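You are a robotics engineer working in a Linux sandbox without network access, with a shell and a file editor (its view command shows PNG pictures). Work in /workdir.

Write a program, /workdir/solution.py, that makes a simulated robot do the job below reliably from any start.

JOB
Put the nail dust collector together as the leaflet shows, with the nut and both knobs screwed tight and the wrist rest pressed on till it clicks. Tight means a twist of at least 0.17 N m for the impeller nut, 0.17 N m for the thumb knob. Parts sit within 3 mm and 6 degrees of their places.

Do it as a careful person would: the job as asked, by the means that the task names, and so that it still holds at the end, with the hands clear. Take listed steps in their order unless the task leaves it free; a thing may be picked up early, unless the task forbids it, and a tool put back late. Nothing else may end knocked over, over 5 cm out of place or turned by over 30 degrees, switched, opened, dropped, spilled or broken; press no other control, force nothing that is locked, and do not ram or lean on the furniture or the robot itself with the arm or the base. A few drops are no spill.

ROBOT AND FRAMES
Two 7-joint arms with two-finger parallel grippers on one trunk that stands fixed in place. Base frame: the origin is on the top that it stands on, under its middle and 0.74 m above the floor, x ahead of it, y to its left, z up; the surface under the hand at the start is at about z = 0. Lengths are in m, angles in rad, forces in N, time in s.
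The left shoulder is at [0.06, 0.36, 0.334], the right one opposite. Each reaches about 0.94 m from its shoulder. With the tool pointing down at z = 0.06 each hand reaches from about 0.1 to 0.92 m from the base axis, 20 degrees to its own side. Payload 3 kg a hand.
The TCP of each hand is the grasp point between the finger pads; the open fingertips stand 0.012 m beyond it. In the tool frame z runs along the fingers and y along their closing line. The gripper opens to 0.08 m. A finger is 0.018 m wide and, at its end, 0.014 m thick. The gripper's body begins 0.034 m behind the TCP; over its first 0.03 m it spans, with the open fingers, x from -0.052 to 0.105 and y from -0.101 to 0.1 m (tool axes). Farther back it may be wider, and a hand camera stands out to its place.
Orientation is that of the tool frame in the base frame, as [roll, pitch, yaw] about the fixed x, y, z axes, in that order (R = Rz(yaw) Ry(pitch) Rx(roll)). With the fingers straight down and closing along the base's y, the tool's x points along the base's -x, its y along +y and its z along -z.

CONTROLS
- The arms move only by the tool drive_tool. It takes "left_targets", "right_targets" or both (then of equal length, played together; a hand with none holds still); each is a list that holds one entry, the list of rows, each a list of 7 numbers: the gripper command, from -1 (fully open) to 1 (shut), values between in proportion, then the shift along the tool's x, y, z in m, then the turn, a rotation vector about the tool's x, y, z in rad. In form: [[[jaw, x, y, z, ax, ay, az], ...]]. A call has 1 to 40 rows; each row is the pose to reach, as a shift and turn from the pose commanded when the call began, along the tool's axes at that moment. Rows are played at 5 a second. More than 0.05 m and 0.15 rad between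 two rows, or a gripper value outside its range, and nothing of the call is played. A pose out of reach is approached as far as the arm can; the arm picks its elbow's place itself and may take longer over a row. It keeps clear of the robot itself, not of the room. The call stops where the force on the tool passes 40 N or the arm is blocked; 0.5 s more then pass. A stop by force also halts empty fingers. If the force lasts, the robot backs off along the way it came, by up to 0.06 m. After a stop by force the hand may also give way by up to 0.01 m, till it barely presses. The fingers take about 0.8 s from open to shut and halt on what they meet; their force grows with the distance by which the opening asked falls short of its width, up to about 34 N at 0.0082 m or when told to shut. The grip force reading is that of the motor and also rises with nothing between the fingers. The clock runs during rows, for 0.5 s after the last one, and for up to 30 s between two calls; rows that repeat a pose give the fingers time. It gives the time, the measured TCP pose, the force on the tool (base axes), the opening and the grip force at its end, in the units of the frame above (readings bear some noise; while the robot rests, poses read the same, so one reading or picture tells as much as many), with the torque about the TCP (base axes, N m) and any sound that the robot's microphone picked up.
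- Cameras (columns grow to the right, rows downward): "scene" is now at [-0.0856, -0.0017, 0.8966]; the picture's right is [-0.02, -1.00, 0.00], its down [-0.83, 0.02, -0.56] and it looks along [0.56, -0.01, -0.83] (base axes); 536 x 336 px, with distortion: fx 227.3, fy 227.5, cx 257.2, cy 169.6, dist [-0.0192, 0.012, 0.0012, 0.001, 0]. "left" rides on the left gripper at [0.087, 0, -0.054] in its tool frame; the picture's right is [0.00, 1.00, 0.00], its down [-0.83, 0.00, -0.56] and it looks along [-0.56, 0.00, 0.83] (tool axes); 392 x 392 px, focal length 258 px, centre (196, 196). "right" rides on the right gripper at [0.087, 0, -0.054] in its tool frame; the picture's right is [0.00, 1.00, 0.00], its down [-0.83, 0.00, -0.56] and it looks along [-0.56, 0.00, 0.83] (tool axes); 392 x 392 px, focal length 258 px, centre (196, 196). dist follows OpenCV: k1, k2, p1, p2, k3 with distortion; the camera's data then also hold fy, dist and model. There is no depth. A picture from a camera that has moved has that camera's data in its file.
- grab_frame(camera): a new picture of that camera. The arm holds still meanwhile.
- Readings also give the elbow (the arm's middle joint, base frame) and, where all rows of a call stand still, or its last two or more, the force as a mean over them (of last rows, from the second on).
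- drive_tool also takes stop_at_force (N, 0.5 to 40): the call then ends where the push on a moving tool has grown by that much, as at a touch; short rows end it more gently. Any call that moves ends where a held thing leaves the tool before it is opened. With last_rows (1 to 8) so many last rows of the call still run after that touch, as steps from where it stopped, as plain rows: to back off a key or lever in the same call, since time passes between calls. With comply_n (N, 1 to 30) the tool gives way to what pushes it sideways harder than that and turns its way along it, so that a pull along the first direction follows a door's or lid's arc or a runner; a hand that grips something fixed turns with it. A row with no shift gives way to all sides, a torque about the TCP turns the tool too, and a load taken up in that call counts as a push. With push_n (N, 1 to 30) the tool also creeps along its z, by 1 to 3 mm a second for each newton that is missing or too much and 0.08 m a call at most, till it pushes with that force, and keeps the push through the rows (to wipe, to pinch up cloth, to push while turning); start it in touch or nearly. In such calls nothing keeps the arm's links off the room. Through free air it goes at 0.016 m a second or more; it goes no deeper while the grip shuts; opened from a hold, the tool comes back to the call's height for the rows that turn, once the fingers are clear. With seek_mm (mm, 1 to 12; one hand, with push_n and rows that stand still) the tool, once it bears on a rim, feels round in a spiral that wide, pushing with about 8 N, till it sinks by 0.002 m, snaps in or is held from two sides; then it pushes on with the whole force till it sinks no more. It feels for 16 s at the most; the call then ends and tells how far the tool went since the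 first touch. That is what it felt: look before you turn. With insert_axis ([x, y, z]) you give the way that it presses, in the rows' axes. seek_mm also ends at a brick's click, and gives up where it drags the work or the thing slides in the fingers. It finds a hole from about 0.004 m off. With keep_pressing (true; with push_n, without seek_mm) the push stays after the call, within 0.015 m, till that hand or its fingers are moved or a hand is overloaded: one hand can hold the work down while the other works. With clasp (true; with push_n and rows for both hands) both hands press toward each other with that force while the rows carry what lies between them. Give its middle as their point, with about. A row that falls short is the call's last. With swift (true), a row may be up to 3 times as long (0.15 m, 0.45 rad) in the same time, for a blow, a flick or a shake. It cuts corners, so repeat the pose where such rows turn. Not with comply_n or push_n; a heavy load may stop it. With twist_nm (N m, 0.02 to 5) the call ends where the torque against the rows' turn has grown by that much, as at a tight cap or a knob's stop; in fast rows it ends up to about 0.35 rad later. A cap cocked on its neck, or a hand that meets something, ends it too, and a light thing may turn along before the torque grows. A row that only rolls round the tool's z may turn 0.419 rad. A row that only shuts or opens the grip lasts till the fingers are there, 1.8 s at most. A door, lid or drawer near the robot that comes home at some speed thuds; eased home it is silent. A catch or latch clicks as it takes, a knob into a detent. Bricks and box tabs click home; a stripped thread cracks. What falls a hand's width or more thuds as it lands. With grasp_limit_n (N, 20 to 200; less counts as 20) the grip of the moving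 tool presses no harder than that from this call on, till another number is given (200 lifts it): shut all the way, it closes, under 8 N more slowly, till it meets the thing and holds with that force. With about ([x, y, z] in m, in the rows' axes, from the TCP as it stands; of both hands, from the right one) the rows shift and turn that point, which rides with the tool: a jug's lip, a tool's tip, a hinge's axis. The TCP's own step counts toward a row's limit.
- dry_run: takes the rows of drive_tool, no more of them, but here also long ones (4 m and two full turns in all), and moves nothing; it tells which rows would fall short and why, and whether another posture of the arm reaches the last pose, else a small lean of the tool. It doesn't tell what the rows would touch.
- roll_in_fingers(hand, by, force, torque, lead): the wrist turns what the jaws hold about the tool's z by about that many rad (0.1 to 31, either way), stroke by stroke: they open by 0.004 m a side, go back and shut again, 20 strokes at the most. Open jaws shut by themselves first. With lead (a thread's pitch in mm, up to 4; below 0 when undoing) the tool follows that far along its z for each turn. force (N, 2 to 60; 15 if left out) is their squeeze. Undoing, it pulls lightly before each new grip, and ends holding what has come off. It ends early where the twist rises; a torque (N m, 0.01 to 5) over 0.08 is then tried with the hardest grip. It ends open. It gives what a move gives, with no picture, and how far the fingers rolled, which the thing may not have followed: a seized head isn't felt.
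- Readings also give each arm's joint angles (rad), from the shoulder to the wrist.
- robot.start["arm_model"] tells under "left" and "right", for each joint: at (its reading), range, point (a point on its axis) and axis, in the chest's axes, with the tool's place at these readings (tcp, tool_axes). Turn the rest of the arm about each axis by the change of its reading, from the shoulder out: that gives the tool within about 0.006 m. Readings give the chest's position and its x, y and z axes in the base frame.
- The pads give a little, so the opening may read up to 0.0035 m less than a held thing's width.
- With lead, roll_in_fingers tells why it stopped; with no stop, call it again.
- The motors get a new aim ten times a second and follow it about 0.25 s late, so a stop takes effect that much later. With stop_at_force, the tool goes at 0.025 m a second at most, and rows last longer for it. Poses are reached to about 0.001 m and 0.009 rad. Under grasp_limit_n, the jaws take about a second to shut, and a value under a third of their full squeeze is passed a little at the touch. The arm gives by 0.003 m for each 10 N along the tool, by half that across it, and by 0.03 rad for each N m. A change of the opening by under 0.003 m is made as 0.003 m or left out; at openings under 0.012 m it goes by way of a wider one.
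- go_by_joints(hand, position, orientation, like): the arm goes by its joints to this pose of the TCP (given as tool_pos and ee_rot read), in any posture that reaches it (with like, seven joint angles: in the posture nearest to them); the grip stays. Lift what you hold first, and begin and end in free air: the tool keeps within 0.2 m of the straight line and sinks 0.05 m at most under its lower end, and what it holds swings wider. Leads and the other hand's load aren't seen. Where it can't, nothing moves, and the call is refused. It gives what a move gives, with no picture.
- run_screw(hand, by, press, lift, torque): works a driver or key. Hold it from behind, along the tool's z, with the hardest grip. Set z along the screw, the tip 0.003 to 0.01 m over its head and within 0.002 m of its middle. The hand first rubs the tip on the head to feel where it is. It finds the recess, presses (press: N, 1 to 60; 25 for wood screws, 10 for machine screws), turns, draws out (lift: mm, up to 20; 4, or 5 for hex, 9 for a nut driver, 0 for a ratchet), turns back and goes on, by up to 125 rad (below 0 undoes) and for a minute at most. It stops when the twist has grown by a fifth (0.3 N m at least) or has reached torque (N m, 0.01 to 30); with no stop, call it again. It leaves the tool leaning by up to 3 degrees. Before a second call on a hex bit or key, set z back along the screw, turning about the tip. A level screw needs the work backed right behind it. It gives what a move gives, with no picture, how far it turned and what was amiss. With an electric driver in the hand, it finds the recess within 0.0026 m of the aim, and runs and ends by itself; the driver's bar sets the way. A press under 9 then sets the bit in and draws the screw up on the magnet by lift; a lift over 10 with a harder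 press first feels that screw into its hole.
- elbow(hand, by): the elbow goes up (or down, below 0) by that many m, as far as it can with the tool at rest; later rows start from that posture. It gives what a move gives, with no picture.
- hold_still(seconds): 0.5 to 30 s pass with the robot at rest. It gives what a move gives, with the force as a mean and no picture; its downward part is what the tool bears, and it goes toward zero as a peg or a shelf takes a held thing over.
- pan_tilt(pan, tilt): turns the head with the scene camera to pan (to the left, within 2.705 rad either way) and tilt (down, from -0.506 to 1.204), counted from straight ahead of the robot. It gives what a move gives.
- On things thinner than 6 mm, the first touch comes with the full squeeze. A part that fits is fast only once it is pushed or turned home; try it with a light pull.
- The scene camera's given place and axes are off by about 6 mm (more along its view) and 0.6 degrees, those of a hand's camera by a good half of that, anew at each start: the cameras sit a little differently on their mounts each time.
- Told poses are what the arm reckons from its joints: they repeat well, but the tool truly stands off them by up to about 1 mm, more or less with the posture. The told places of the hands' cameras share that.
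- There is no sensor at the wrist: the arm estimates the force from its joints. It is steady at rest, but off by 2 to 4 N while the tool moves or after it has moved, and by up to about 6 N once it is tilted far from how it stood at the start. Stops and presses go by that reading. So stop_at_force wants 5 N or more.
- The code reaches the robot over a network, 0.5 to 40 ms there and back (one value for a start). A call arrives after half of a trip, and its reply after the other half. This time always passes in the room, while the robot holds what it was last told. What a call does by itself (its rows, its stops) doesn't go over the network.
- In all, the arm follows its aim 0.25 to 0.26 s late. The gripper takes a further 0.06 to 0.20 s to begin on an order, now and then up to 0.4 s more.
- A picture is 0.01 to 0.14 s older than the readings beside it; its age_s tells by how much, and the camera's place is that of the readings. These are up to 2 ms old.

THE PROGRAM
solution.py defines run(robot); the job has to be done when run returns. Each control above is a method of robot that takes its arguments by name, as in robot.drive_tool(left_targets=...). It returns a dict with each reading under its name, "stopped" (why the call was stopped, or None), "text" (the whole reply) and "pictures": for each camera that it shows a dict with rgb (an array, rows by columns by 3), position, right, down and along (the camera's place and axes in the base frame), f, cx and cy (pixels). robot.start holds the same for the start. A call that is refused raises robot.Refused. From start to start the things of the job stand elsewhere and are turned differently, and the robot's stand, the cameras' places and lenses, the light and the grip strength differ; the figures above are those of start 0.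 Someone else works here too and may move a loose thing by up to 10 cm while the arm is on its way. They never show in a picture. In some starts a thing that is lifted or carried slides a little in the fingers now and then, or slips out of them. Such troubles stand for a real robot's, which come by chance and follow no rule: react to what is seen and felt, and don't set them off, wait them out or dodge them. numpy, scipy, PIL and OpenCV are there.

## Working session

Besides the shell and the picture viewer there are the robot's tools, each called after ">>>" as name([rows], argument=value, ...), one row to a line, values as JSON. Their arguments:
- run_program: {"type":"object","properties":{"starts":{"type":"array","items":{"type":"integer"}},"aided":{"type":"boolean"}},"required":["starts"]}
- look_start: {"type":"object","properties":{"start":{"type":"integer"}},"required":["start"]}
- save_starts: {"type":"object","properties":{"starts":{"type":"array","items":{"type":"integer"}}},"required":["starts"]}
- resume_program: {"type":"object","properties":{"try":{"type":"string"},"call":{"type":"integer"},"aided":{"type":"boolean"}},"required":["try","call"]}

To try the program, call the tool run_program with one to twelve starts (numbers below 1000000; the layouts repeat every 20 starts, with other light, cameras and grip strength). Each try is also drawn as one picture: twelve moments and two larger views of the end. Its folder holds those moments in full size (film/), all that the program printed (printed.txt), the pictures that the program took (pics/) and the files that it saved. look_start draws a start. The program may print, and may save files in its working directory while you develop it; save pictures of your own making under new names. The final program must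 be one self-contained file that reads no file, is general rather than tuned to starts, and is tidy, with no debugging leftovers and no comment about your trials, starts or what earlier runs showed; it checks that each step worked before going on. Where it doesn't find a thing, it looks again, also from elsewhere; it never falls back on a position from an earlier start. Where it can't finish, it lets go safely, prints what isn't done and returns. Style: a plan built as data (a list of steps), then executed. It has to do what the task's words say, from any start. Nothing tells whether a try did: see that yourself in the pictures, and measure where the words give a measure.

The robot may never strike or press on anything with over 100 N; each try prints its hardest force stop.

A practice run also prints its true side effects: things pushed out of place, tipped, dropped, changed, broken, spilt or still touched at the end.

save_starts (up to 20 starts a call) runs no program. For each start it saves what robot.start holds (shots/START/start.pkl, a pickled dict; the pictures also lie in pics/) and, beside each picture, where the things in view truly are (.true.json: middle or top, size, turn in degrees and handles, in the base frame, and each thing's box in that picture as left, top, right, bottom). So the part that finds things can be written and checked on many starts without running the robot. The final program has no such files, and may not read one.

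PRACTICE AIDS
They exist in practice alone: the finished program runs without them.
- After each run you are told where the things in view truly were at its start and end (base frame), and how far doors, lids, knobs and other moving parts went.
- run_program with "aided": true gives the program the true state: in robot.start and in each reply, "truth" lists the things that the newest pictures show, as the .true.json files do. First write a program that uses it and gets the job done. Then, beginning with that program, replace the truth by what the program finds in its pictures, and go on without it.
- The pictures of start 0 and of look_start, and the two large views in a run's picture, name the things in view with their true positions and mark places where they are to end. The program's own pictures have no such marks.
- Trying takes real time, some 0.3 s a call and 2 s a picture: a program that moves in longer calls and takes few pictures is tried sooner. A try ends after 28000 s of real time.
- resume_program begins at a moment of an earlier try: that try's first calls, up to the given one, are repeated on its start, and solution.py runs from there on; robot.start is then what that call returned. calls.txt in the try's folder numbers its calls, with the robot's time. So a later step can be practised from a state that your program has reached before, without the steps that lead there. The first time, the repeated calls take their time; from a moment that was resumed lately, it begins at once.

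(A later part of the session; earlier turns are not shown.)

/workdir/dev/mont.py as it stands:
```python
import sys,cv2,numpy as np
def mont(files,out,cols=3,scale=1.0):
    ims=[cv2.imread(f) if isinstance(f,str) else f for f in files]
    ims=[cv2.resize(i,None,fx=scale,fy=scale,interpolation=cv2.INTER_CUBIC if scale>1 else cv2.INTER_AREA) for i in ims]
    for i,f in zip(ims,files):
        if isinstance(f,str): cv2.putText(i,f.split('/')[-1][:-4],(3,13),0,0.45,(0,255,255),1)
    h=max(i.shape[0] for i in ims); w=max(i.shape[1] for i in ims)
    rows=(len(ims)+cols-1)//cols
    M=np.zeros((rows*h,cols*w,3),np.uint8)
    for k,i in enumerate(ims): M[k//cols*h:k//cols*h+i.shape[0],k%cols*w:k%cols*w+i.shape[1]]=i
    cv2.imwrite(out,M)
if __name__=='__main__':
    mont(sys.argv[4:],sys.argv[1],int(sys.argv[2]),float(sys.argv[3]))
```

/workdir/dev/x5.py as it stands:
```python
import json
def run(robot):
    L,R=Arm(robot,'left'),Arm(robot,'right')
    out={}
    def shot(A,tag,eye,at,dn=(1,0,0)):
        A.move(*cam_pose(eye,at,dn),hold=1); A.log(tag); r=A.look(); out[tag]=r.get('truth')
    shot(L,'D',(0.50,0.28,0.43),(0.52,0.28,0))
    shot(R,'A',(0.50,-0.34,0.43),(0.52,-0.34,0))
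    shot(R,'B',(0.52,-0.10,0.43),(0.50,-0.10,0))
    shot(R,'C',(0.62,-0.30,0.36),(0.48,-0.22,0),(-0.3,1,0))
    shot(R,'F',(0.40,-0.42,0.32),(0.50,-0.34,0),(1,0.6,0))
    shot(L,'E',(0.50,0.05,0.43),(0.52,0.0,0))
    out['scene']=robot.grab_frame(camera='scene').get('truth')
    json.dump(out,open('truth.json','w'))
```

>>> run_program(starts=[0,1,2,3,4,5,6,7,8,9,12,17], aided=true)

```text
start 0: the program ran to its end; ended at 15 s after 13 calls; force stops 0; side effects: none; picture: runs/012_start0/film.png
truly, at the start (base frame, m): collector housing middle [0.535, -0.077, 0.038], turned 86.0 degrees; fan impeller middle [0.518, -0.349, 0.016], turned -97.0 degrees; pleated filter middle [0.454, 0.323, 0.021], turned -50.0 degrees; top grille middle [0.637, 0.274, 0.021], turned 89.0 degrees; impeller nut middle [0.62, -0.211, 0.008], turned -149.0 degrees; thumb knob middle [0.401, -0.216, 0.014], turned -3.0 degrees; thumb knob middle [0.427, -0.367, 0.02], turned -9.0 degrees; wrist rest middle [0.621, -0.418, 0.017], turned -73.0 degrees; impeller board middle [0.541, -0.337, 0.003], turned 78.0 degrees; dust collector leaflet middle [0.238, -0.096, 0.133], turned 86.0 degrees; filter board middle [0.564, 0.275, 0.003], turned 89.0 degrees
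truly, at the end (base frame, m): collector housing middle [0.535, -0.077, 0.038], turned 86.0 degrees; fan impeller middle [0.518, -0.349, 0.016], turned -97.0 degrees; pleated filter middle [0.454, 0.323, 0.021], turned -50.0 degrees; top grille middle [0.637, 0.274, 0.021], turned 89.0 degrees; impeller nut middle [0.62, -0.211, 0.008], turned -149.0 degrees; thumb knob middle [0.401, -0.216, 0.014], turned -3.0 degrees; thumb knob middle [0.427, -0.367, 0.02], turned -9.0 degrees; wrist rest middle [0.621, -0.418, 0.017], turned -73.0 degrees; impeller board middle [0.541, -0.337, 0.003], turned 78.0 degrees; dust collector leaflet middle [0.238, -0.096, 0.133], turned 86.0 degrees; filter board middle [0.564, 0.275, 0.003], turned 89.0 degrees
[1.7] l D: p [546.3 280.3 338.8] f [-1.1 -0.5  0.6] m [ 0.    0.04 -0.04] w 79.9 g 0.1 q7 0.11 
[3.6] r A: p [ 545.6 -340.2  338.4] f [ 0.4 -0.2  0. ] m [-0.11  0.06 -0.14] w 79.9 g 0.0 q7 0.031 
[5.7] r B: p [ 557.2 -100.   334.8] f [0.6 1.7 0.3] m [-0.13 -0.11  0.06] w 79.9 g 0.1 q7 0.433 
[9.4] r C: p [ 578.3 -242.7  286.6] f [-1.1  1.6  0.4] m [-0.16 -0.18  0.12] w 79.9 g 0.1 q7 -1.438 
[12.4] r F: p [ 460.3 -379.5  248.8] f [1.3 0.4 0.4] m [ 0.17  0.23 -0.07] w 79.9 g 0.1 q7 -0.548 
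[14.5] l E: p [545.6  38.9 338.7] f [-0.4 -0.8 -0.1] m [ 0.06  0.2  -0.07] w 79.9 g 0.1 q7 0.419

start 1: the program ran to its end; ended at 15 s after 13 calls; force stops 0; side effects: none; picture: runs/012_start1/film.png
truly, at the start (base frame, m): collector housing middle [0.527, -0.087, 0.038], turned 91.0 degrees; fan impeller middle [0.474, -0.439, 0.016], turned -37.0 degrees; pleated filter middle [0.424, 0.312, 0.021], turned 52.0 degrees; top grille middle [0.63, 0.291, 0.021], turned 166.0 degrees; impeller nut middle [0.467, -0.318, 0.014], turned 93.0 degrees; thumb knob middle [0.624, -0.215, 0.014], turned 159.0 degrees; thumb knob middle [0.519, -0.291, 0.02], turned -103.0 degrees; wrist rest middle [0.654, -0.39, 0.017], turned 132.0 degrees; filter board middle [0.54, 0.24, 0.003], turned 90.0 degrees; impeller board middle [0.542, -0.356, 0.003], turned 97.0 degrees; dust collector leaflet middle [0.236, -0.042, 0.133], turned 95.0 degrees
truly, at the end (base frame, m): collector housing middle [0.527, -0.087, 0.038], turned 91.0 degrees; fan impeller middle [0.474, -0.439, 0.016], turned -37.0 degrees; pleated filter middle [0.424, 0.312, 0.021], turned 52.0 degrees; top grille middle [0.63, 0.291, 0.021], turned 166.0 degrees; impeller nut middle [0.467, -0.318, 0.014], turned 93.0 degrees; thumb knob middle [0.624, -0.215, 0.014], turned 159.0 degrees; thumb knob middle [0.519, -0.291, 0.02], turned -103.0 degrees; wrist rest middle [0.654, -0.39, 0.017], turned 132.0 degrees; impeller board middle [0.542, -0.356, 0.003], turned 97.0 degrees; filter board middle [0.54, 0.24, 0.003], turned 90.0 degrees; dust collector leaflet middle [0.236, -0.042, 0.133], turned 95.0 degrees
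[1.7] l D: p [546.1 279.9 338.9] f [ 2.   1.4 -1.8] m [0.06 0.34 0.05] w 80.0 g 0.1 q7 0.12 
[3.5] r A: p [ 545.9 -339.7  338. ] f [-0.6  0.2 -0.9] m [ 0.19 -0.05 -0.1 ] w 80.0 g 0.0 q7 0.035 
[5.7] r B: p [557.6 -99.3 334.9] f [ 0.1  1.4 -1.4] m [-0.06  0.03  0.  ] w 80.0 g 0.1 q7 0.436 
[9.4] r C: p [ 578.4 -242.   286.3] f [ 0.3  0.1 -0.9] m [ 0.21  0.07 -0.18] w 80.0 g 0.0 q7 -1.431 
[12.4] r F: p [ 460.2 -379.4  248.6] f [-0.7  0.6 -1.3] m [ 0.09 -0.12  0.03] w 80.0 g 0.1 q7 -0.546 
[14.7] l E: p [545.5  38.9 339.3] f [ 0.4  1.7 -0.1] m [-0.17  0.29  0.06] w 80.0 g 0.1 q7 0.428

start 2: the program ran to its end; ended at 15 s after 13 calls; force stops 0; side effects: none; picture: runs/012_start2/film.png
truly, at the start (base frame, m): collector housing middle [0.555, -0.058, 0.038], turned 96.0 degrees; fan impeller middle [0.502, -0.362, 0.016], turned -180.0 degrees; pleated filter middle [0.439, 0.339, 0.021], turned -25.0 degrees; top grille middle [0.596, 0.28, 0.021], turned 87.0 degrees; impeller nut middle [0.426, -0.22, 0.014], turned -126.0 degrees; thumb knob middle [0.596, -0.395, 0.02], turned 160.0 degrees; thumb knob middle [0.421, -0.369, 0.02], turned 44.0 degrees; wrist rest middle [0.64, -0.259, 0.016], turned -71.0 degrees; impeller board middle [0.513, -0.311, 0.003], turned 83.0 degrees; filter board middle [0.523, 0.285, 0.003], turned 87.0 degrees; dust collector leaflet middle [0.252, -0.117, 0.133], turned 82.0 degrees
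truly, at the end (base frame, m): collector housing middle [0.555, -0.058, 0.038], turned 96.0 degrees; fan impeller middle [0.502, -0.362, 0.016], turned -180.0 degrees; pleated filter middle [0.439, 0.339, 0.021], turned -25.0 degrees; top grille middle [0.596, 0.28, 0.021], turned 87.0 degrees; impeller nut middle [0.426, -0.22, 0.014], turned -126.0 degrees; thumb knob middle [0.596, -0.395, 0.02], turned 160.0 degrees; thumb knob middle [0.421, -0.369, 0.02], turned 44.0 degrees; wrist rest middle [0.64, -0.259, 0.016], turned -71.0 degrees; impeller board middle [0.513, -0.311, 0.003], turned 83.0 degrees; dust collector leaflet middle [0.252, -0.117, 0.133], turned 82.0 degrees; filter board middle [0.523, 0.285, 0.003], turned 87.0 degrees
[1.7] l D: p [546.2 280.  338.8] f [1.7 1.8 0.2] m [-0.04  0.13  0.09] w 79.9 g 0.0 q7 0.129 
[3.5] r A: p [ 546.5 -340.3  338.3] f [ 0.4 -0.8 -0.9] m [-0.04  0.36 -0.16] w 79.9 g 0.1 q7 0.031 
[5.8] r B: p [ 557.  -100.   334.6] f [ 0.   0.3 -0.6] m [-0.1  -0.1   0.02] w 79.9 g 0.0 q7 0.431 
[9.6] r C: p [ 579.2 -242.   286.8] f [ 0.   0.8 -0.3] m [-0.19  0.25 -0.02] w 79.9 g 0.1 q7 -1.435 
[12.5] r F: p [ 460.7 -379.5  248.8] f [ 0.5  1.1 -0.4] m [-0.12  0.28 -0.05] w 79.9 g 0.1 q7 -0.538 
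[14.7] l E: p [546.   38.7 339.1] f [0.5 2.8 1.5] m [-0.12  0.12  0.05] w 79.9 g 0.0 q7 0.438

start 3: the program ran to its end; ended at 15 s after 13 calls; force stops 0; side effects: none; picture: runs/012_start3/film.png
truly, at the start (base frame, m): collector housing middle [0.49, -0.156, 0.038], turned 85.0 degrees; fan impeller middle [0.513, -0.399, 0.016], turned 102.0 degrees; pleated filter middle [0.465, 0.22, 0.021], turned 10.0 degrees; top grille middle [0.616, 0.143, 0.021], turned 88.0 degrees; impeller nut middle [0.446, -0.301, 0.011], turned 74.0 degrees; thumb knob middle [0.643, -0.538, 0.014], turned -11.0 degrees; thumb knob middle [0.559, -0.269, 0.014], turned 130.0 degrees; wrist rest middle [0.63, -0.418, 0.017], turned -107.0 degrees; filter board middle [0.543, 0.146, 0.003], turned 88.0 degrees; impeller board middle [0.529, -0.411, 0.003], turned 86.0 degrees; dust collector leaflet middle [0.247, -0.147, 0.133], turned 91.0 degrees
truly, at the end (base frame, m): collector housing middle [0.49, -0.156, 0.038], turned 85.0 degrees; fan impeller middle [0.513, -0.399, 0.016], turned 102.0 degrees; pleated filter middle [0.465, 0.22, 0.021], turned 10.0 degrees; top grille middle [0.616, 0.143, 0.021], turned 88.0 degrees; impeller nut middle [0.446, -0.301, 0.011], turned 74.0 degrees; thumb knob middle [0.643, -0.538, 0.014], turned -11.0 degrees; thumb knob middle [0.559, -0.269, 0.014], turned 130.0 degrees; wrist rest middle [0.63, -0.418, 0.017], turned -107.0 degrees; impeller board middle [0.529, -0.411, 0.003], turned 86.0 degrees; dust collector leaflet middle [0.247, -0.147, 0.133], turned 91.0 degrees; filter board middle [0.543, 0.146, 0.003], turned 88.0 degrees
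[2.1] l D: p [546.4 280.1 338.1] f [-0.8 -1.1 -0.8] m [0.17 0.1  0.08] w 80.0 g 0.1 q7 0.129 
[3.8] r A: p [ 545.  -339.8  338.1] f [-0.8 -1.3 -0.1] m [-0.04  0.25 -0.12] w 80.0 g 0.0 q7 0.044 
[5.9] r B: p [556.7 -99.6 334.4] f [-0.8 -1.2 -0.3] m [-0.2   0.17 -0.04] w 80.0 g 0.2 q7 0.449 
[9.6] r C: p [ 578.3 -242.1  285.9] f [ 0.9  0.5 -1.9] m [-0.21  0.27  0.08] w 80.0 g 0.1 q7 -1.428 
[12.5] r F: p [ 460.2 -379.3  248.8] f [ 1.6  0.5 -1.5] m [-0.03  0.32  0.04] w 80.0 g 0.1 q7 -0.553 
[14.6] l E: p [545.6  38.7 339. ] f [-1.4  0.1  0.4] m [-0.06 -0.06  0.12] w 80.0 g 0.1 q7 0.443

start 4: the program ran to its end; ended at 14 s after 13 calls; force stops 0; side effects: none; picture: runs/012_start4/film.png
truly, at the start (base frame, m): collector housing middle [0.509, -0.025, 0.038], turned 87.0 degrees; fan impeller middle [0.384, -0.314, 0.016], turned 118.0 degrees; pleated filter middle [0.395, 0.378, 0.021], turned -107.0 degrees; top grille middle [0.577, 0.345, 0.021], turned 94.0 degrees; impeller nut middle [0.535, -0.363, 0.014], turned 61.0 degrees; thumb knob middle [0.485, -0.386, 0.014], turned 17.0 degrees; thumb knob middle [0.532, -0.186, 0.02], turned 144.0 degrees; wrist rest middle [0.597, -0.257, 0.017], turned -109.0 degrees; impeller board middle [0.496, -0.268, 0.003], turned 79.0 degrees; filter board middle [0.504, 0.339, 0.003], turned 94.0 degrees
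truly, at the end (base frame, m): collector housing middle [0.509, -0.025, 0.038], turned 87.0 degrees; fan impeller middle [0.384, -0.314, 0.016], turned 118.0 degrees; pleated filter middle [0.395, 0.378, 0.021], turned -107.0 degrees; top grille middle [0.577, 0.345, 0.021], turned 94.0 degrees; impeller nut middle [0.535, -0.363, 0.014], turned 61.0 degrees; thumb knob middle [0.485, -0.386, 0.014], turned 17.0 degrees; thumb knob middle [0.532, -0.186, 0.02], turned 144.0 degrees; wrist rest middle [0.597, -0.257, 0.017], turned -109.0 degrees; impeller board middle [0.496, -0.268, 0.003], turned 79.0 degrees; dust collector leaflet middle [0.202, -0.039, 0.133], turned 89.0 degrees
[1.7] l D: p [545.9 280.3 339.4] f [ 0.3 -0.7  1. ] m [ 0.25 -0.15 -0.12] w 80.1 g 0.0 q7 0.124 
[3.5] r A: p [ 545.9 -340.1  338.6] f [ 0.3 -1.5  2.1] m [ 0.04 -0.14  0.04] w 80.1 g 0.1 q7 0.03 
[5.6] r B: p [ 557.6 -100.1  334.5] f [ 1.2 -3.   2.5] m [ 0.25  0.06 -0.1 ] w 80.1 g 0.0 q7 0.429 
[9.3] r C: p [ 578.5 -241.9  286.6] f [ 2.4 -2.4  1.8] m [ 0.4   0.12 -0.18] w 80.1 g 0.0 q7 -1.438 
[12.2] r F: p [ 461.1 -379.2  248.1] f [ 2.8 -2.3  1.3] m [ 0.4   0.33 -0.04] w 80.1 g 0.0 q7 -0.543 
[14.4] l E: p [546.   39.1 339.4] f [1.1 0.3 1.1] m [ 0.   -0.04  0.  ] w 80.1 g 0.1 q7 0.431

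start 5: the program ran to its end; ended at 14 s after 13 calls; force stops 0; side effects: none; picture: runs/012_start5/film.png
truly, at the start (base frame, m): collector housing middle [0.479, -0.078, 0.038], turned 87.0 degrees; fan impeller middle [0.446, -0.335, 0.016], turned 100.0 degrees; pleated filter middle [0.47, 0.269, 0.021], turned 90.0 degrees; top grille middle [0.643, 0.358, 0.02], turned -170.0 degrees; impeller nut middle [0.427, -0.236, 0.011], turned -51.0 degrees; thumb knob middle [0.511, -0.185, 0.014], turned -140.0 degrees; thumb knob middle [0.62, -0.205, 0.014], turned 7.0 degrees; wrist rest middle [0.571, -0.424, 0.017], turned 109.0 degrees; filter board middle [0.548, 0.27, 0.003], turned 90.0 degrees; impeller board middle [0.524, -0.349, 0.003], turned 81.0 degrees; dust collector leaflet middle [0.248, -0.005, 0.133], turned 90.0 degrees
truly, at the end (base frame, m): collector housing middle [0.479, -0.078, 0.038], turned 87.0 degrees; fan impeller middle [0.446, -0.335, 0.016], turned 100.0 degrees; pleated filter middle [0.47, 0.269, 0.021], turned 90.0 degrees; top grille middle [0.643, 0.358, 0.02], turned -170.0 degrees; impeller nut middle [0.427, -0.236, 0.011], turned -51.0 degrees; thumb knob middle [0.511, -0.185, 0.014], turned -140.0 degrees; thumb knob middle [0.62, -0.205, 0.014], turned 7.0 degrees; wrist rest middle [0.571, -0.424, 0.017], turned 109.0 degrees; impeller board middle [0.524, -0.349, 0.003], turned 81.0 degrees; dust collector leaflet middle [0.248, -0.005, 0.133], turned 90.0 degrees; filter board middle [0.548, 0.27, 0.003], turned 90.0 degrees
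[1.7] l D: p [545.7 279.9 338.6] f [ 0.3 -0.3  0.6] m [ 0.03 -0.07 -0.14] w 80.1 g 0.0 q7 0.122 
[3.5] r A: p [ 545.2 -339.8  338.4] f [ 0.2 -0.8 -1.5] m [0.28 0.32 0.08] w 80.1 g 0.1 q7 0.035 
[5.6] r B: p [ 557.2 -100.   334. ] f [ 3.3 -1.2 -0.9] m [0.32 0.47 0.16] w 80.1 g 0.0 q7 0.436 
[9.3] r C: p [ 578.5 -242.1  286.1] f [3.3 0.2 0.6] m [ 0.04  0.49 -0.11] w 80.1 g 0.0 q7 -1.435 
[12.3] r F: p [ 460.6 -379.7  248.3] f [-0.7  1.3  0. ] m [-0.06  0.02  0.06] w 80.1 g 0.1 q7 -0.536 
[14.4] l E: p [545.7  38.8 339.1] f [0.  0.1 0.1] m [-0.12  0.07 -0.17] w 80.1 g 0.0 q7 0.438

start 6: the program ran to its end; ended at 14 s after 13 calls; force stops 0; side effects: none; picture: runs/012_start6/film.png
truly, at the start (base frame, m): collector housing middle [0.56, -0.159, 0.038], turned 91.0 degrees; fan impeller middle [0.448, -0.462, 0.016], turned 25.0 degrees; pleated filter middle [0.434, 0.252, 0.021], turned -68.0 degrees; top grille middle [0.654, 0.255, 0.02], turned -150.0 degrees; impeller nut middle [0.442, -0.301, 0.01], turned 51.0 degrees; thumb knob middle [0.568, -0.481, 0.02], turned 149.0 degrees; thumb knob middle [0.515, -0.308, 0.02], turned -105.0 degrees; wrist rest middle [0.662, -0.443, 0.016], turned -114.0 degrees; filter board middle [0.545, 0.187, 0.003], turned 85.0 degrees; impeller board middle [0.547, -0.406, 0.003], turned 83.0 degrees
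truly, at the end (base frame, m): collector housing middle [0.56, -0.159, 0.038], turned 91.0 degrees; fan impeller middle [0.448, -0.462, 0.016], turned 25.0 degrees; pleated filter middle [0.434, 0.252, 0.021], turned -68.0 degrees; top grille middle [0.654, 0.255, 0.02], turned -150.0 degrees; impeller nut middle [0.442, -0.301, 0.01], turned 51.0 degrees; thumb knob middle [0.568, -0.481, 0.02], turned 149.0 degrees; thumb knob middle [0.515, -0.308, 0.02], turned -105.0 degrees; wrist rest middle [0.662, -0.443, 0.016], turned -114.0 degrees; impeller board middle [0.547, -0.406, 0.003], turned 83.0 degrees; dust collector leaflet middle [0.253, -0.215, 0.133], turned 84.0 degrees; filter board middle [0.545, 0.187, 0.003], turned 85.0 degrees
[1.9] l D: p [545.8 280.5 338. ] f [ 1.2 -1.4 -1.8] m [0.19 0.08 0.03] w 80.1 g 0.0 q7 0.117 
[3.6] r A: p [ 546.4 -339.7  338.9] f [ 1.6 -0.4  0.4] m [-0.13  0.07 -0.02] w 80.1 g 0.1 q7 0.033 
[5.7] r B: p [556.8 -99.7 334. ] f [-1.1 -1.8  1.2] m [ 0.12 -0.01 -0.21] w 80.1 g 0.0 q7 0.433 
[9.4] r C: p [ 578.7 -242.   286.6] f [-0.8  1.7 -0.9] m [-0.33 -0.06  0.07] w 80.1 g 0.1 q7 -1.436 
[12.4] r F: p [ 460.9 -379.   248.5] f [0.7 1.3 0.9] m [-0.19  0.14  0.  ] w 80.1 g 0.0 q7 -0.545 
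[14.5] l E: p [546.   39.  339.3] f [ 0.9 -0.4 -1.3] m [0.06 0.12 0.04] w 80.1 g 0.0 q7 0.424

start 7: the program ran to its end; ended at 15 s after 13 calls; force stops 0; side effects: none; picture: runs/012_start7/film.png
truly, at the start (base frame, m): collector housing middle [0.518, -0.111, 0.038], turned 86.0 degrees; fan impeller middle [0.46, -0.48, 0.016], turned -90.0 degrees; pleated filter middle [0.428, 0.306, 0.021], turned 44.0 degrees; top grille middle [0.562, 0.213, 0.021], turned 74.0 degrees; impeller nut middle [0.375, -0.302, 0.012], turned 135.0 degrees; thumb knob middle [0.382, -0.37, 0.02], turned -155.0 degrees; thumb knob middle [0.609, -0.253, 0.014], turned 8.0 degrees; wrist rest middle [0.596, -0.375, 0.017], turned -14.0 degrees; filter board middle [0.492, 0.234, 0.003], turned 74.0 degrees; impeller board middle [0.486, -0.391, 0.003], turned 99.0 degrees; dust collector leaflet middle [0.188, -0.044, 0.133], turned 90.0 degrees
truly, at the end (base frame, m): collector housing middle [0.518, -0.111, 0.038], turned 86.0 degrees; fan impeller middle [0.46, -0.48, 0.016], turned -90.0 degrees; pleated filter middle [0.428, 0.306, 0.021], turned 44.0 degrees; top grille middle [0.562, 0.213, 0.021], turned 74.0 degrees; impeller nut middle [0.375, -0.302, 0.012], turned 135.0 degrees; thumb knob middle [0.382, -0.37, 0.02], turned -155.0 degrees; thumb knob middle [0.609, -0.253, 0.014], turned 8.0 degrees; wrist rest middle [0.596, -0.375, 0.017], turned -14.0 degrees; impeller board middle [0.486, -0.391, 0.003], turned 99.0 degrees; filter board middle [0.492, 0.234, 0.003], turned 74.0 degrees; dust collector leaflet middle [0.188, -0.044, 0.133], turned 90.0 degrees
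[1.9] l D: p [545.5 280.5 338.5] f [ 1.9 -0.2 -1.8] m [ 0.04  0.15 -0.05] w 80.1 g 0.1 q7 0.127 
[3.8] r A: p [ 546.5 -340.4  338.5] f [0.  0.8 1.2] m [-0.11  0.11 -0.06] w 80.1 g 0.1 q7 0.035 
[5.9] r B: p [556.8 -99.9 334.7] f [-2.1  0.6  0.6] m [ 0.1  -0.19 -0.15] w 80.1 g 0.1 q7 0.438 
[9.6] r C: p [ 578.5 -241.8  286.3] f [-1.6  2.3  0.6] m [-0.07 -0.01  0.07] w 80.1 g 0.1 q7 -1.431 
[12.5] r F: p [ 460.5 -379.5  248.3] f [0.5 2.7 1.6] m [-0.14  0.17  0.02] w 80.1 g 0.1 q7 -0.55 
[14.7] l E: p [545.3  39.3 339. ] f [ 1.6 -2.5 -1.4] m [ 0.12  0.37 -0.25] w 80.1 g 0.1 q7 0.443

start 8: the program ran to its end; ended at 16 s after 13 calls; force stops 0; side effects: none; picture: runs/012_start8/film.png
truly, at the start (base frame, m): collector housing middle [0.428, -0.071, 0.038], turned 102.0 degrees; fan impeller middle [0.346, -0.369, 0.016], turned 6.0 degrees; pleated filter middle [0.372, 0.356, 0.021], turned -56.0 degrees; top grille middle [0.521, 0.246, 0.021], turned 85.0 degrees; impeller nut middle [0.39, -0.223, 0.014], turned 166.0 degrees; thumb knob middle [0.535, -0.18, 0.014], turned -137.0 degrees; thumb knob middle [0.456, -0.341, 0.02], turned 111.0 degrees; wrist rest middle [0.502, -0.35, 0.017], turned 82.0 degrees; filter board middle [0.448, 0.252, 0.003], turned 85.0 degrees; impeller board middle [0.418, -0.323, 0.003], turned 82.0 degrees
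truly, at the end (base frame, m): collector housing middle [0.428, -0.071, 0.038], turned 102.0 degrees; fan impeller middle [0.346, -0.369, 0.016], turned 6.0 degrees; pleated filter middle [0.372, 0.356, 0.021], turned -56.0 degrees; top grille middle [0.521, 0.246, 0.021], turned 85.0 degrees; impeller nut middle [0.39, -0.223, 0.014], turned 166.0 degrees; thumb knob middle [0.535, -0.18, 0.014], turned -137.0 degrees; thumb knob middle [0.456, -0.341, 0.02], turned 111.0 degrees; wrist rest middle [0.502, -0.35, 0.017], turned 82.0 degrees; impeller board middle [0.418, -0.323, 0.003], turned 82.0 degrees; filter board middle [0.448, 0.252, 0.003], turned 85.0 degrees; dust collector leaflet middle [0.176, -0.023, 0.133], turned 89.0 degrees
[1.7] l D: p [545.3 279.8 338.6] f [-0.3  1.8 -1.4] m [-0.21  0.05  0.13] w 80.1 g 0.1 q7 0.129 
[3.4] r A: p [ 545.8 -339.8  338.8] f [ 0.1 -1.4  0.1] m [ 0.17 -0.04 -0.08] w 80.1 g 0.0 q7 0.035 
[6.3] r B: p [ 557.1 -100.5  335.1] f [-1.3 -0.3 -0.5] m [ 0.14 -0.11  0.05] w 80.1 g 0.0 q7 0.431 
[10.8] r C: p [ 579.  -241.5  286.5] f [-1.8 -1.1  0.6] m [ 0.21 -0.21  0.18] w 80.1 g 0.0 q7 -1.433 
[13.7] r F: p [ 461.4 -378.7  248.4] f [0.6 0.8 1.4] m [0.03 0.02 0.18] w 80.1 g 0.2 q7 -0.541 
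[15.8] l E: p [545.8  38.6 339.1] f [-2.5 -0.4 -2. ] m [0.1  0.06 0.05] w 80.1 g 0.1 q7 0.44

start 9: the program ran to its end; ended at 15 s after 13 calls; force stops 0; side effects: none; picture: runs/012_start9/film.png
truly, at the start (base frame, m): collector housing middle [0.503, -0.013, 0.038], turned 98.0 degrees; fan impeller middle [0.401, -0.301, 0.016], turned 147.0 degrees; pleated filter middle [0.382, 0.39, 0.021], turned -144.0 degrees; top grille middle [0.547, 0.312, 0.021], turned 94.0 degrees; impeller nut middle [0.54, -0.339, 0.014], turned -74.0 degrees; thumb knob middle [0.477, -0.15, 0.014], turned 85.0 degrees; thumb knob middle [0.39, -0.152, 0.014], turned 177.0 degrees; wrist rest middle [0.591, -0.235, 0.017], turned 76.0 degrees; impeller board middle [0.484, -0.279, 0.003], turned 89.0 degrees; filter board middle [0.474, 0.306, 0.003], turned 94.0 degrees; dust collector leaflet middle [0.188, -0.068, 0.133], turned 96.0 degrees
truly, at the end (base frame, m): collector housing middle [0.503, -0.013, 0.038], turned 98.0 degrees; fan impeller middle [0.401, -0.301, 0.016], turned 147.0 degrees; pleated filter middle [0.382, 0.39, 0.021], turned -144.0 degrees; top grille middle [0.547, 0.312, 0.021], turned 94.0 degrees; impeller nut middle [0.54, -0.339, 0.014], turned -74.0 degrees; thumb knob middle [0.477, -0.15, 0.014], turned 85.0 degrees; thumb knob middle [0.39, -0.152, 0.014], turned 177.0 degrees; wrist rest middle [0.591, -0.235, 0.017], turned 76.0 degrees; impeller board middle [0.484, -0.279, 0.003], turned 89.0 degrees; filter board middle [0.474, 0.306, 0.003], turned 94.0 degrees; dust collector leaflet middle [0.188, -0.068, 0.133], turned 96.0 degrees
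[1.7] l D: p [546.1 279.6 338.4] f [-1.5 -1.6  0.8] m [ 0.21 -0.28 -0.25] w 79.9 g 0.1 q7 0.122 
[3.5] r A: p [ 545.2 -340.9  338.1] f [-0.7 -2.4 -2.3] m [ 0.31  0.04 -0.25] w 79.9 g 0.1 q7 0.024 
[5.8] r B: p [556.6 -99.8 334.3] f [-0.4 -4.8 -2.9] m [ 0.38 -0.03 -0.31] w 79.9 g 0.1 q7 0.421 
[9.6] r C: p [ 578.9 -241.9  286.7] f [ 0.  -1.6 -3.4] m [0.16 0.17 0.06] w 79.9 g 0.1 q7 -1.443 
[12.5] r F: p [ 460.6 -379.4  248.8] f [ 0.3 -0.7 -2.7] m [0.29 0.07 0.04] w 79.9 g 0.0 q7 -0.532 
[14.7] l E: p [545.8  38.9 338.9] f [-1.  -2.4  0.3] m [ 0.22 -0.26 -0.31] w 79.9 g 0.2 q7 0.435

start 12: the program ran to its end; ended at 15 s after 13 calls; force stops 0; side effects: none; picture: runs/012_start12/film.png
truly, at the start (base frame, m): collector housing middle [0.455, 0.004, 0.038], turned 88.0 degrees; fan impeller middle [0.378, -0.171, 0.016], turned 77.0 degrees; pleated filter middle [0.425, 0.307, 0.021], turned 92.0 degrees; top grille middle [0.576, 0.312, 0.021], turned 92.0 degrees; thumb knob middle [0.495, -0.229, 0.02], turned -97.0 degrees; thumb knob middle [0.567, -0.102, 0.012], turned -43.0 degrees; wrist rest middle [0.556, -0.298, 0.017], turned -77.0 degrees; filter board middle [0.503, 0.31, 0.003], turned 92.0 degrees; impeller board middle [0.467, -0.24, 0.003], turned 78.0 degrees; dust collector leaflet middle [0.209, 0.037, 0.133], turned 90.0 degrees
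truly, at the end (base frame, m): collector housing middle [0.455, 0.004, 0.038], turned 88.0 degrees; fan impeller middle [0.378, -0.171, 0.016], turned 77.0 degrees; pleated filter middle [0.425, 0.307, 0.021], turned 92.0 degrees; top grille middle [0.576, 0.312, 0.021], turned 92.0 degrees; impeller nut middle [0.458, -0.175, 0.014], turned -36.0 degrees; thumb knob middle [0.495, -0.229, 0.02], turned -97.0 degrees; thumb knob middle [0.567, -0.102, 0.012], turned -43.0 degrees; wrist rest middle [0.556, -0.298, 0.017], turned -77.0 degrees; impeller board middle [0.467, -0.24, 0.003], turned 78.0 degrees; dust collector leaflet middle [0.209, 0.037, 0.133], turned 90.0 degrees; filter board middle [0.503, 0.31, 0.003], turned 92.0 degrees
[1.7] l D: p [545.4 280.6 338.6] f [-1.  -0.8 -0.2] m [ 0.   -0.21  0.  ] w 79.9 g 0.0 q7 0.117 
[3.5] r A: p [ 545.4 -339.9  339. ] f [ 0.4 -0.4  1.5] m [ 0.03  0.26 -0.08] w 79.9 g 0.0 q7 0.024 
[5.8] r B: p [ 556.7 -100.   335.1] f [-0.9  1.1 -0.3] m [-0.17  0.05 -0.09] w 79.9 g 0.0 q7 0.414 
[9.5] r C: p [ 578.5 -242.   286.6] f [-0.7  2.9 -2.4] m [-0.43 -0.09  0.08] w 79.9 g 0.1 q7 -1.44 
[12.4] r F: p [ 460.2 -379.6  248.5] f [ 1.5 -0.3  1.8] m [ 0.06  0.35 -0.05] w 79.9 g 0.1 q7 -0.529 
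[14.7] l E: p [546.2  39.  339.3] f [ 1.  -1.3  0.8] m [-0.03  0.06 -0.04] w 79.9 g 0.0 q7 0.429

start 17: the program ran to its end; ended at 15 s after 13 calls; force stops 0; side effects: none; picture: runs/012_start17/film.png
truly, at the start (base frame, m): collector housing middle [0.46, 0.01, 0.038], turned 90.0 degrees; fan impeller middle [0.496, -0.383, 0.016], turned -94.0 degrees; pleated filter middle [0.434, 0.306, 0.021], turned 100.0 degrees; top grille middle [0.583, 0.332, 0.021], turned 100.0 degrees; impeller nut middle [0.597, -0.341, 0.012], turned 136.0 degrees; thumb knob middle [0.448, -0.139, 0.014], turned -164.0 degrees; thumb knob middle [0.514, -0.277, 0.02], turned 91.0 degrees; wrist rest middle [0.58, -0.16, 0.011], turned -36.0 degrees; impeller board middle [0.481, -0.295, 0.003], turned 91.0 degrees; filter board middle [0.511, 0.32, 0.003], turned 100.0 degrees
truly, at the end (base frame, m): collector housing middle [0.46, 0.01, 0.038], turned 90.0 degrees; fan impeller middle [0.496, -0.383, 0.016], turned -94.0 degrees; pleated filter middle [0.434, 0.306, 0.021], turned 100.0 degrees; top grille middle [0.583, 0.332, 0.021], turned 100.0 degrees; impeller nut middle [0.597, -0.341, 0.012], turned 136.0 degrees; thumb knob middle [0.448, -0.139, 0.014], turned -164.0 degrees; thumb knob middle [0.514, -0.277, 0.02], turned 91.0 degrees; wrist rest middle [0.58, -0.16, 0.011], turned -36.0 degrees; impeller board middle [0.481, -0.295, 0.003], turned 91.0 degrees; dust collector leaflet middle [0.2, 0.041, 0.133], turned 84.0 degrees; filter board middle [0.511, 0.32, 0.003], turned 100.0 degrees
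[1.8] l D: p [545.4 279.7 338.6] f [ 0.6 -3.3  0.3] m [ 0.41 -0.33 -0.02] w 80.0 g 0.0 q7 0.126 
[3.5] r A: p [ 546.2 -340.3  337.9] f [-1.1 -1.5 -1. ] m [-0.12 -0.16  0.  ] w 80.0 g 0.2 q7 0.037 
[5.6] r B: p [ 557.3 -100.   334.6] f [-0.7 -2.8 -1.9] m [ 0.22 -0.14 -0.11] w 80.0 g 0.0 q7 0.436 
[9.4] r C: p [ 578.9 -241.8  286. ] f [-1.1  0.3 -0.8] m [-0.12 -0.01  0.13] w 80.0 g 0.0 q7 -1.433 
[12.3] r F: p [ 460.8 -379.3  248.2] f [-1.5 -0.4  0.5] m [ 0.08 -0.08  0.12] w 80.0 g 0.1 q7 -0.546 
[14.7] l E: p [545.8  38.7 339.1] f [ 0.  -2.7 -1.1] m [ 0.33 -0.04 -0.18] w 80.0 g 0.1 q7 0.433
```

```bash
cd /workdir; sed -i 's/A.log(tag); //' dev/x5.py; cat dev/xlib.py dev/x5.py > solution.py; ls runs/012_start0 runs/012_start0/pics
```

```text
runs/012_start0:
calls.txt
film
film.png
pics
printed.txt
solution.py
truth.json

runs/012_start0/pics:
000_left.json
000_left.png
000_right.json
000_right.png
000_scene.json
000_scene.png
002_left.json
002_left.png
004_right.json
004_right.png
007_right.json
007_right.png
009_right.json
009_right.png
012_right.json
012_right.png
014_left.json
014_left.png
015_scene.json
015_scene.png
```

>>> run_program(starts=[10,11,13,14,15,16,18,19], aided=true)

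```text
start 10: the program ran to its end; ended at 15 s after 13 calls; force stops 0; side effects: none; picture: runs/013_start10/film.png
truly, at the start (base frame, m): collector housing middle [0.453, 0.034, 0.038], turned 78.0 degrees; fan impeller middle [0.321, -0.321, 0.016], turned -60.0 degrees; pleated filter middle [0.356, 0.405, 0.021], turned -81.0 degrees; top grille middle [0.521, 0.43, 0.021], turned -91.0 degrees; impeller nut middle [0.529, -0.179, 0.014], turned 171.0 degrees; thumb knob middle [0.425, -0.115, 0.014], turned 118.0 degrees; thumb knob middle [0.33, -0.134, 0.014], turned -122.0 degrees; wrist rest middle [0.501, -0.333, 0.017], turned 113.0 degrees; filter board middle [0.451, 0.355, 0.003], turned 91.0 degrees; impeller board middle [0.442, -0.238, 0.003], turned 82.0 degrees
truly, at the end (base frame, m): collector housing middle [0.453, 0.034, 0.038], turned 78.0 degrees; fan impeller middle [0.321, -0.321, 0.016], turned -60.0 degrees; pleated filter middle [0.356, 0.405, 0.021], turned -81.0 degrees; top grille middle [0.521, 0.43, 0.021], turned -91.0 degrees; impeller nut middle [0.529, -0.179, 0.014], turned 171.0 degrees; thumb knob middle [0.425, -0.115, 0.014], turned 118.0 degrees; thumb knob middle [0.33, -0.134, 0.014], turned -122.0 degrees; wrist rest middle [0.501, -0.333, 0.017], turned 113.0 degrees; impeller board middle [0.442, -0.238, 0.003], turned 82.0 degrees; dust collector leaflet middle [0.177, -0.024, 0.133], turned 86.0 degrees

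start 11: the program ran to its end; ended at 15 s after 13 calls; force stops 0; side effects: none; picture: runs/013_start11/film.png
truly, at the start (base frame, m): collector housing middle [0.46, 0.01, 0.038], turned 90.0 degrees; fan impeller middle [0.459, -0.387, 0.016], turned 125.0 degrees; pleated filter middle [0.416, 0.301, 0.021], turned 95.0 degrees; top grille middle [0.581, 0.377, 0.02], turned 9.0 degrees; impeller nut middle [0.508, -0.262, 0.014], turned -57.0 degrees; thumb knob middle [0.498, -0.209, 0.02], turned -31.0 degrees; thumb knob middle [0.589, -0.243, 0.02], turned 119.0 degrees; wrist rest middle [0.398, -0.216, 0.016], turned 119.0 degrees; impeller board middle [0.533, -0.289, 0.003], turned 101.0 degrees; filter board middle [0.494, 0.307, 0.003], turned 95.0 degrees
truly, at the end (base frame, m): collector housing middle [0.46, 0.01, 0.038], turned 90.0 degrees; fan impeller middle [0.459, -0.387, 0.016], turned 125.0 degrees; pleated filter middle [0.416, 0.301, 0.021], turned 95.0 degrees; top grille middle [0.581, 0.377, 0.02], turned 9.0 degrees; impeller nut middle [0.508, -0.262, 0.014], turned -57.0 degrees; thumb knob middle [0.498, -0.209, 0.02], turned -31.0 degrees; thumb knob middle [0.589, -0.243, 0.02], turned 119.0 degrees; wrist rest middle [0.398, -0.216, 0.016], turned 119.0 degrees; impeller board middle [0.533, -0.289, 0.003], turned 101.0 degrees; dust collector leaflet middle [0.198, -0.004, 0.133], turned 99.0 degrees; filter board middle [0.494, 0.307, 0.003], turned 95.0 degrees

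start 13: the program ran to its end; ended at 15 s after 13 calls; force stops 0; side effects: none; picture: runs/013_start13/film.png
truly, at the start (base frame, m): collector housing middle [0.495, -0.155, 0.038], turned 98.0 degrees; fan impeller middle [0.429, -0.498, 0.015], turned 5.0 degrees; pleated filter middle [0.451, 0.259, 0.021], turned 76.0 degrees; top grille middle [0.604, 0.154, 0.021], turned 82.0 degrees; impeller nut middle [0.488, -0.353, 0.014], turned 105.0 degrees; thumb knob middle [0.556, -0.539, 0.014], turned 147.0 degrees; thumb knob middle [0.652, -0.302, 0.014], turned 151.0 degrees; wrist rest middle [0.606, -0.399, 0.017], turned 49.0 degrees; impeller board middle [0.528, -0.401, 0.003], turned 84.0 degrees; filter board middle [0.531, 0.163, 0.003], turned 82.0 degrees; dust collector leaflet middle [0.249, -0.167, 0.133], turned 86.0 degrees
truly, at the end (base frame, m): collector housing middle [0.495, -0.155, 0.038], turned 98.0 degrees; fan impeller middle [0.429, -0.498, 0.015], turned 5.0 degrees; pleated filter middle [0.451, 0.259, 0.021], turned 76.0 degrees; top grille middle [0.604, 0.154, 0.021], turned 82.0 degrees; impeller nut middle [0.488, -0.353, 0.014], turned 105.0 degrees; thumb knob middle [0.556, -0.539, 0.014], turned 147.0 degrees; thumb knob middle [0.652, -0.302, 0.014], turned 151.0 degrees; wrist rest middle [0.606, -0.399, 0.017], turned 49.0 degrees; impeller board middle [0.528, -0.401, 0.003], turned 84.0 degrees; dust collector leaflet middle [0.249, -0.167, 0.133], turned 86.0 degrees; filter board middle [0.531, 0.163, 0.003], turned 82.0 degrees

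start 14: the program ran to its end; ended at 15 s after 13 calls; force stops 0; side effects: none; picture: runs/013_start14/film.png
truly, at the start (base frame, m): collector housing middle [0.538, -0.067, 0.038], turned 84.0 degrees; fan impeller middle [0.526, -0.44, 0.016], turned -152.0 degrees; pleated filter middle [0.462, 0.287, 0.021], turned 85.0 degrees; top grille middle [0.612, 0.273, 0.021], turned 85.0 degrees; impeller nut middle [0.476, -0.283, 0.014], turned -134.0 degrees; thumb knob middle [0.567, -0.202, 0.014], turned 160.0 degrees; thumb knob middle [0.471, -0.211, 0.014], turned 169.0 degrees; wrist rest middle [0.617, -0.349, 0.017], turned 92.0 degrees; impeller board middle [0.529, -0.337, 0.003], turned 92.0 degrees; filter board middle [0.539, 0.28, 0.003], turned 85.0 degrees; dust collector leaflet middle [0.242, 0.051, 0.133], turned 99.0 degrees
truly, at the end (base frame, m): collector housing middle [0.538, -0.067, 0.038], turned 84.0 degrees; fan impeller middle [0.526, -0.44, 0.016], turned -152.0 degrees; pleated filter middle [0.462, 0.287, 0.021], turned 85.0 degrees; top grille middle [0.612, 0.273, 0.021], turned 85.0 degrees; impeller nut middle [0.476, -0.283, 0.014], turned -134.0 degrees; thumb knob middle [0.567, -0.202, 0.014], turned 160.0 degrees; thumb knob middle [0.471, -0.211, 0.014], turned 169.0 degrees; wrist rest middle [0.617, -0.349, 0.017], turned 92.0 degrees; impeller board middle [0.529, -0.337, 0.003], turned 92.0 degrees; dust collector leaflet middle [0.242, 0.051, 0.133], turned 99.0 degrees; filter board middle [0.539, 0.28, 0.003], turned 85.0 degrees

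start 15: the program ran to its end; ended at 15 s after 13 calls; force stops 0; side effects: none; picture: runs/013_start15/film.png
truly, at the start (base frame, m): collector housing middle [0.528, -0.164, 0.038], turned 82.0 degrees; fan impeller middle [0.43, -0.494, 0.016], turned 11.0 degrees; pleated filter middle [0.494, 0.169, 0.021], turned 92.0 degrees; top grille middle [0.645, 0.173, 0.021], turned 92.0 degrees; impeller nut middle [0.647, -0.511, 0.008], turned -177.0 degrees; thumb knob middle [0.538, -0.412, 0.02], turned -110.0 degrees; thumb knob middle [0.599, -0.524, 0.02], turned 2.0 degrees; wrist rest middle [0.614, -0.374, 0.016], turned 112.0 degrees; filter board middle [0.572, 0.171, 0.003], turned 92.0 degrees; impeller board middle [0.504, -0.434, 0.003], turned 95.0 degrees; dust collector leaflet middle [0.263, -0.102, 0.133], turned 92.0 degrees
truly, at the end (base frame, m): collector housing middle [0.528, -0.164, 0.038], turned 82.0 degrees; fan impeller middle [0.43, -0.494, 0.016], turned 11.0 degrees; pleated filter middle [0.494, 0.169, 0.021], turned 92.0 degrees; top grille middle [0.645, 0.173, 0.021], turned 92.0 degrees; impeller nut middle [0.647, -0.511, 0.008], turned -177.0 degrees; thumb knob middle [0.538, -0.412, 0.02], turned -110.0 degrees; thumb knob middle [0.599, -0.524, 0.02], turned 2.0 degrees; wrist rest middle [0.614, -0.374, 0.016], turned 112.0 degrees; impeller board middle [0.504, -0.434, 0.003], turned 95.0 degrees; filter board middle [0.572, 0.171, 0.003], turned 92.0 degrees; dust collector leaflet middle [0.263, -0.102, 0.133], turned 92.0 degrees

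start 16: the program ran to its end; ended at 15 s after 13 calls; force stops 0; side effects: none; picture: runs/013_start16/film.png
truly, at the start (base frame, m): collector housing middle [0.549, 0.041, 0.038], turned 97.0 degrees; fan impeller middle [0.498, -0.338, 0.015], turned -108.0 degrees; pleated filter middle [0.463, 0.346, 0.021], turned 90.0 degrees; top grille middle [0.658, 0.423, 0.02], turned 27.0 degrees; impeller nut middle [0.472, -0.142, 0.014], turned -170.0 degrees; thumb knob middle [0.643, -0.102, 0.014], turned 168.0 degrees; thumb knob middle [0.585, -0.298, 0.02], turned -158.0 degrees; wrist rest middle [0.61, -0.224, 0.017], turned -8.0 degrees; impeller board middle [0.548, -0.228, 0.003], turned 89.0 degrees; filter board middle [0.541, 0.346, 0.003], turned 90.0 degrees; dust collector leaflet middle [0.233, -0.005, 0.133], turned 79.0 degrees
truly, at the end (base frame, m): collector housing middle [0.549, 0.041, 0.038], turned 97.0 degrees; fan impeller middle [0.498, -0.338, 0.015], turned -108.0 degrees; pleated filter middle [0.463, 0.346, 0.021], turned 90.0 degrees; top grille middle [0.658, 0.423, 0.02], turned 27.0 degrees; impeller nut middle [0.472, -0.142, 0.014], turned -170.0 degrees; thumb knob middle [0.643, -0.102, 0.014], turned 168.0 degrees; thumb knob middle [0.585, -0.298, 0.02], turned -158.0 degrees; wrist rest middle [0.61, -0.224, 0.017], turned -8.0 degrees; impeller board middle [0.548, -0.228, 0.003], turned 89.0 degrees; dust collector leaflet middle [0.233, -0.005, 0.133], turned 79.0 degrees

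start 18: the program ran to its end; ended at 15 s after 13 calls; force stops 0; side effects: none; picture: runs/013_start18/film.png
truly, at the start (base frame, m): collector housing middle [0.48, -0.109, 0.038], turned 85.0 degrees; fan impeller middle [0.474, -0.472, 0.016], turned 61.0 degrees; pleated filter middle [0.458, 0.296, 0.021], turned -163.0 degrees; top grille middle [0.638, 0.221, 0.021], turned 87.0 degrees; impeller nut middle [0.572, -0.361, 0.014], turned -157.0 degrees; thumb knob middle [0.605, -0.285, 0.02], turned -159.0 degrees; thumb knob middle [0.525, -0.251, 0.014], turned -122.0 degrees; wrist rest middle [0.627, -0.485, 0.016], turned 52.0 degrees; impeller board middle [0.549, -0.387, 0.003], turned 98.0 degrees; filter board middle [0.565, 0.225, 0.003], turned 87.0 degrees
truly, at the end (base frame, m): collector housing middle [0.48, -0.109, 0.038], turned 85.0 degrees; fan impeller middle [0.474, -0.472, 0.016], turned 61.0 degrees; pleated filter middle [0.458, 0.296, 0.021], turned -163.0 degrees; top grille middle [0.638, 0.221, 0.021], turned 87.0 degrees; impeller nut middle [0.572, -0.361, 0.014], turned -157.0 degrees; thumb knob middle [0.605, -0.285, 0.02], turned -159.0 degrees; thumb knob middle [0.525, -0.251, 0.014], turned -122.0 degrees; wrist rest middle [0.627, -0.485, 0.016], turned 52.0 degrees; impeller board middle [0.549, -0.387, 0.003], turned 98.0 degrees; filter board middle [0.565, 0.225, 0.003], turned 87.0 degrees; dust collector leaflet middle [0.239, -0.072, 0.133], turned 85.0 degrees

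start 19: the program ran to its end; ended at 15 s after 13 calls; force stops 0; side effects: none; picture: runs/013_start19/film.png
truly, at the start (base frame, m): collector housing middle [0.453, -0.017, 0.038], turned 77.0 degrees; fan impeller middle [0.423, -0.347, 0.016], turned -179.0 degrees; pleated filter middle [0.429, 0.391, 0.021], turned 9.0 degrees; top grille middle [0.584, 0.311, 0.021], turned 82.0 degrees; impeller nut middle [0.402, -0.258, 0.012], turned -178.0 degrees; thumb knob middle [0.432, -0.135, 0.014], turned 104.0 degrees; thumb knob middle [0.502, -0.381, 0.02], turned 169.0 degrees; wrist rest middle [0.536, -0.246, 0.017], turned -91.0 degrees; impeller board middle [0.52, -0.283, 0.003], turned 96.0 degrees; filter board middle [0.512, 0.321, 0.003], turned 82.0 degrees; dust collector leaflet middle [0.192, 0.044, 0.133], turned 81.0 degrees
truly, at the end (base frame, m): collector housing middle [0.453, -0.017, 0.038], turned 77.0 degrees; fan impeller middle [0.423, -0.347, 0.016], turned -179.0 degrees; pleated filter middle [0.429, 0.391, 0.021], turned 9.0 degrees; top grille middle [0.584, 0.311, 0.021], turned 82.0 degrees; impeller nut middle [0.402, -0.258, 0.012], turned -178.0 degrees; thumb knob middle [0.432, -0.135, 0.014], turned 104.0 degrees; thumb knob middle [0.502, -0.381, 0.02], turned 169.0 degrees; wrist rest middle [0.536, -0.246, 0.017], turned -91.0 degrees; impeller board middle [0.52, -0.283, 0.003], turned 96.0 degrees; dust collector leaflet middle [0.192, 0.044, 0.133], turned 81.0 degrees; filter board middle [0.512, 0.321, 0.003], turned 82.0 degrees
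```

```bash
cd /workdir; mkdir -p sv; for d in runs/012_start* runs/013_start*; do ln -sfn ../$d sv/${d##*start}; done; python3 dev/mont.py pics/a.png 5 1.0 $(for s in $(seq 0 19); do echo sv/$s/pics/004_right.png; done); python3 dev/mont.py pics/b.png 4 1.0 $(for s in 3 8 12; do for k in 007_right 009_right 012_right 002_left; do echo sv/$s/pics/$k.png; done; done); ls sv/8/pics
```

```text
000_left.json
000_left.png
000_right.json
000_right.png
000_scene.json
000_scene.png
002_left.json
002_left.png
004_right.json
004_right.png
007_right.json
007_right.png
009_right.json
009_right.png
012_right.json
012_right.png
014_left.json
014_left.png
015_scene.json
015_scene.png
```

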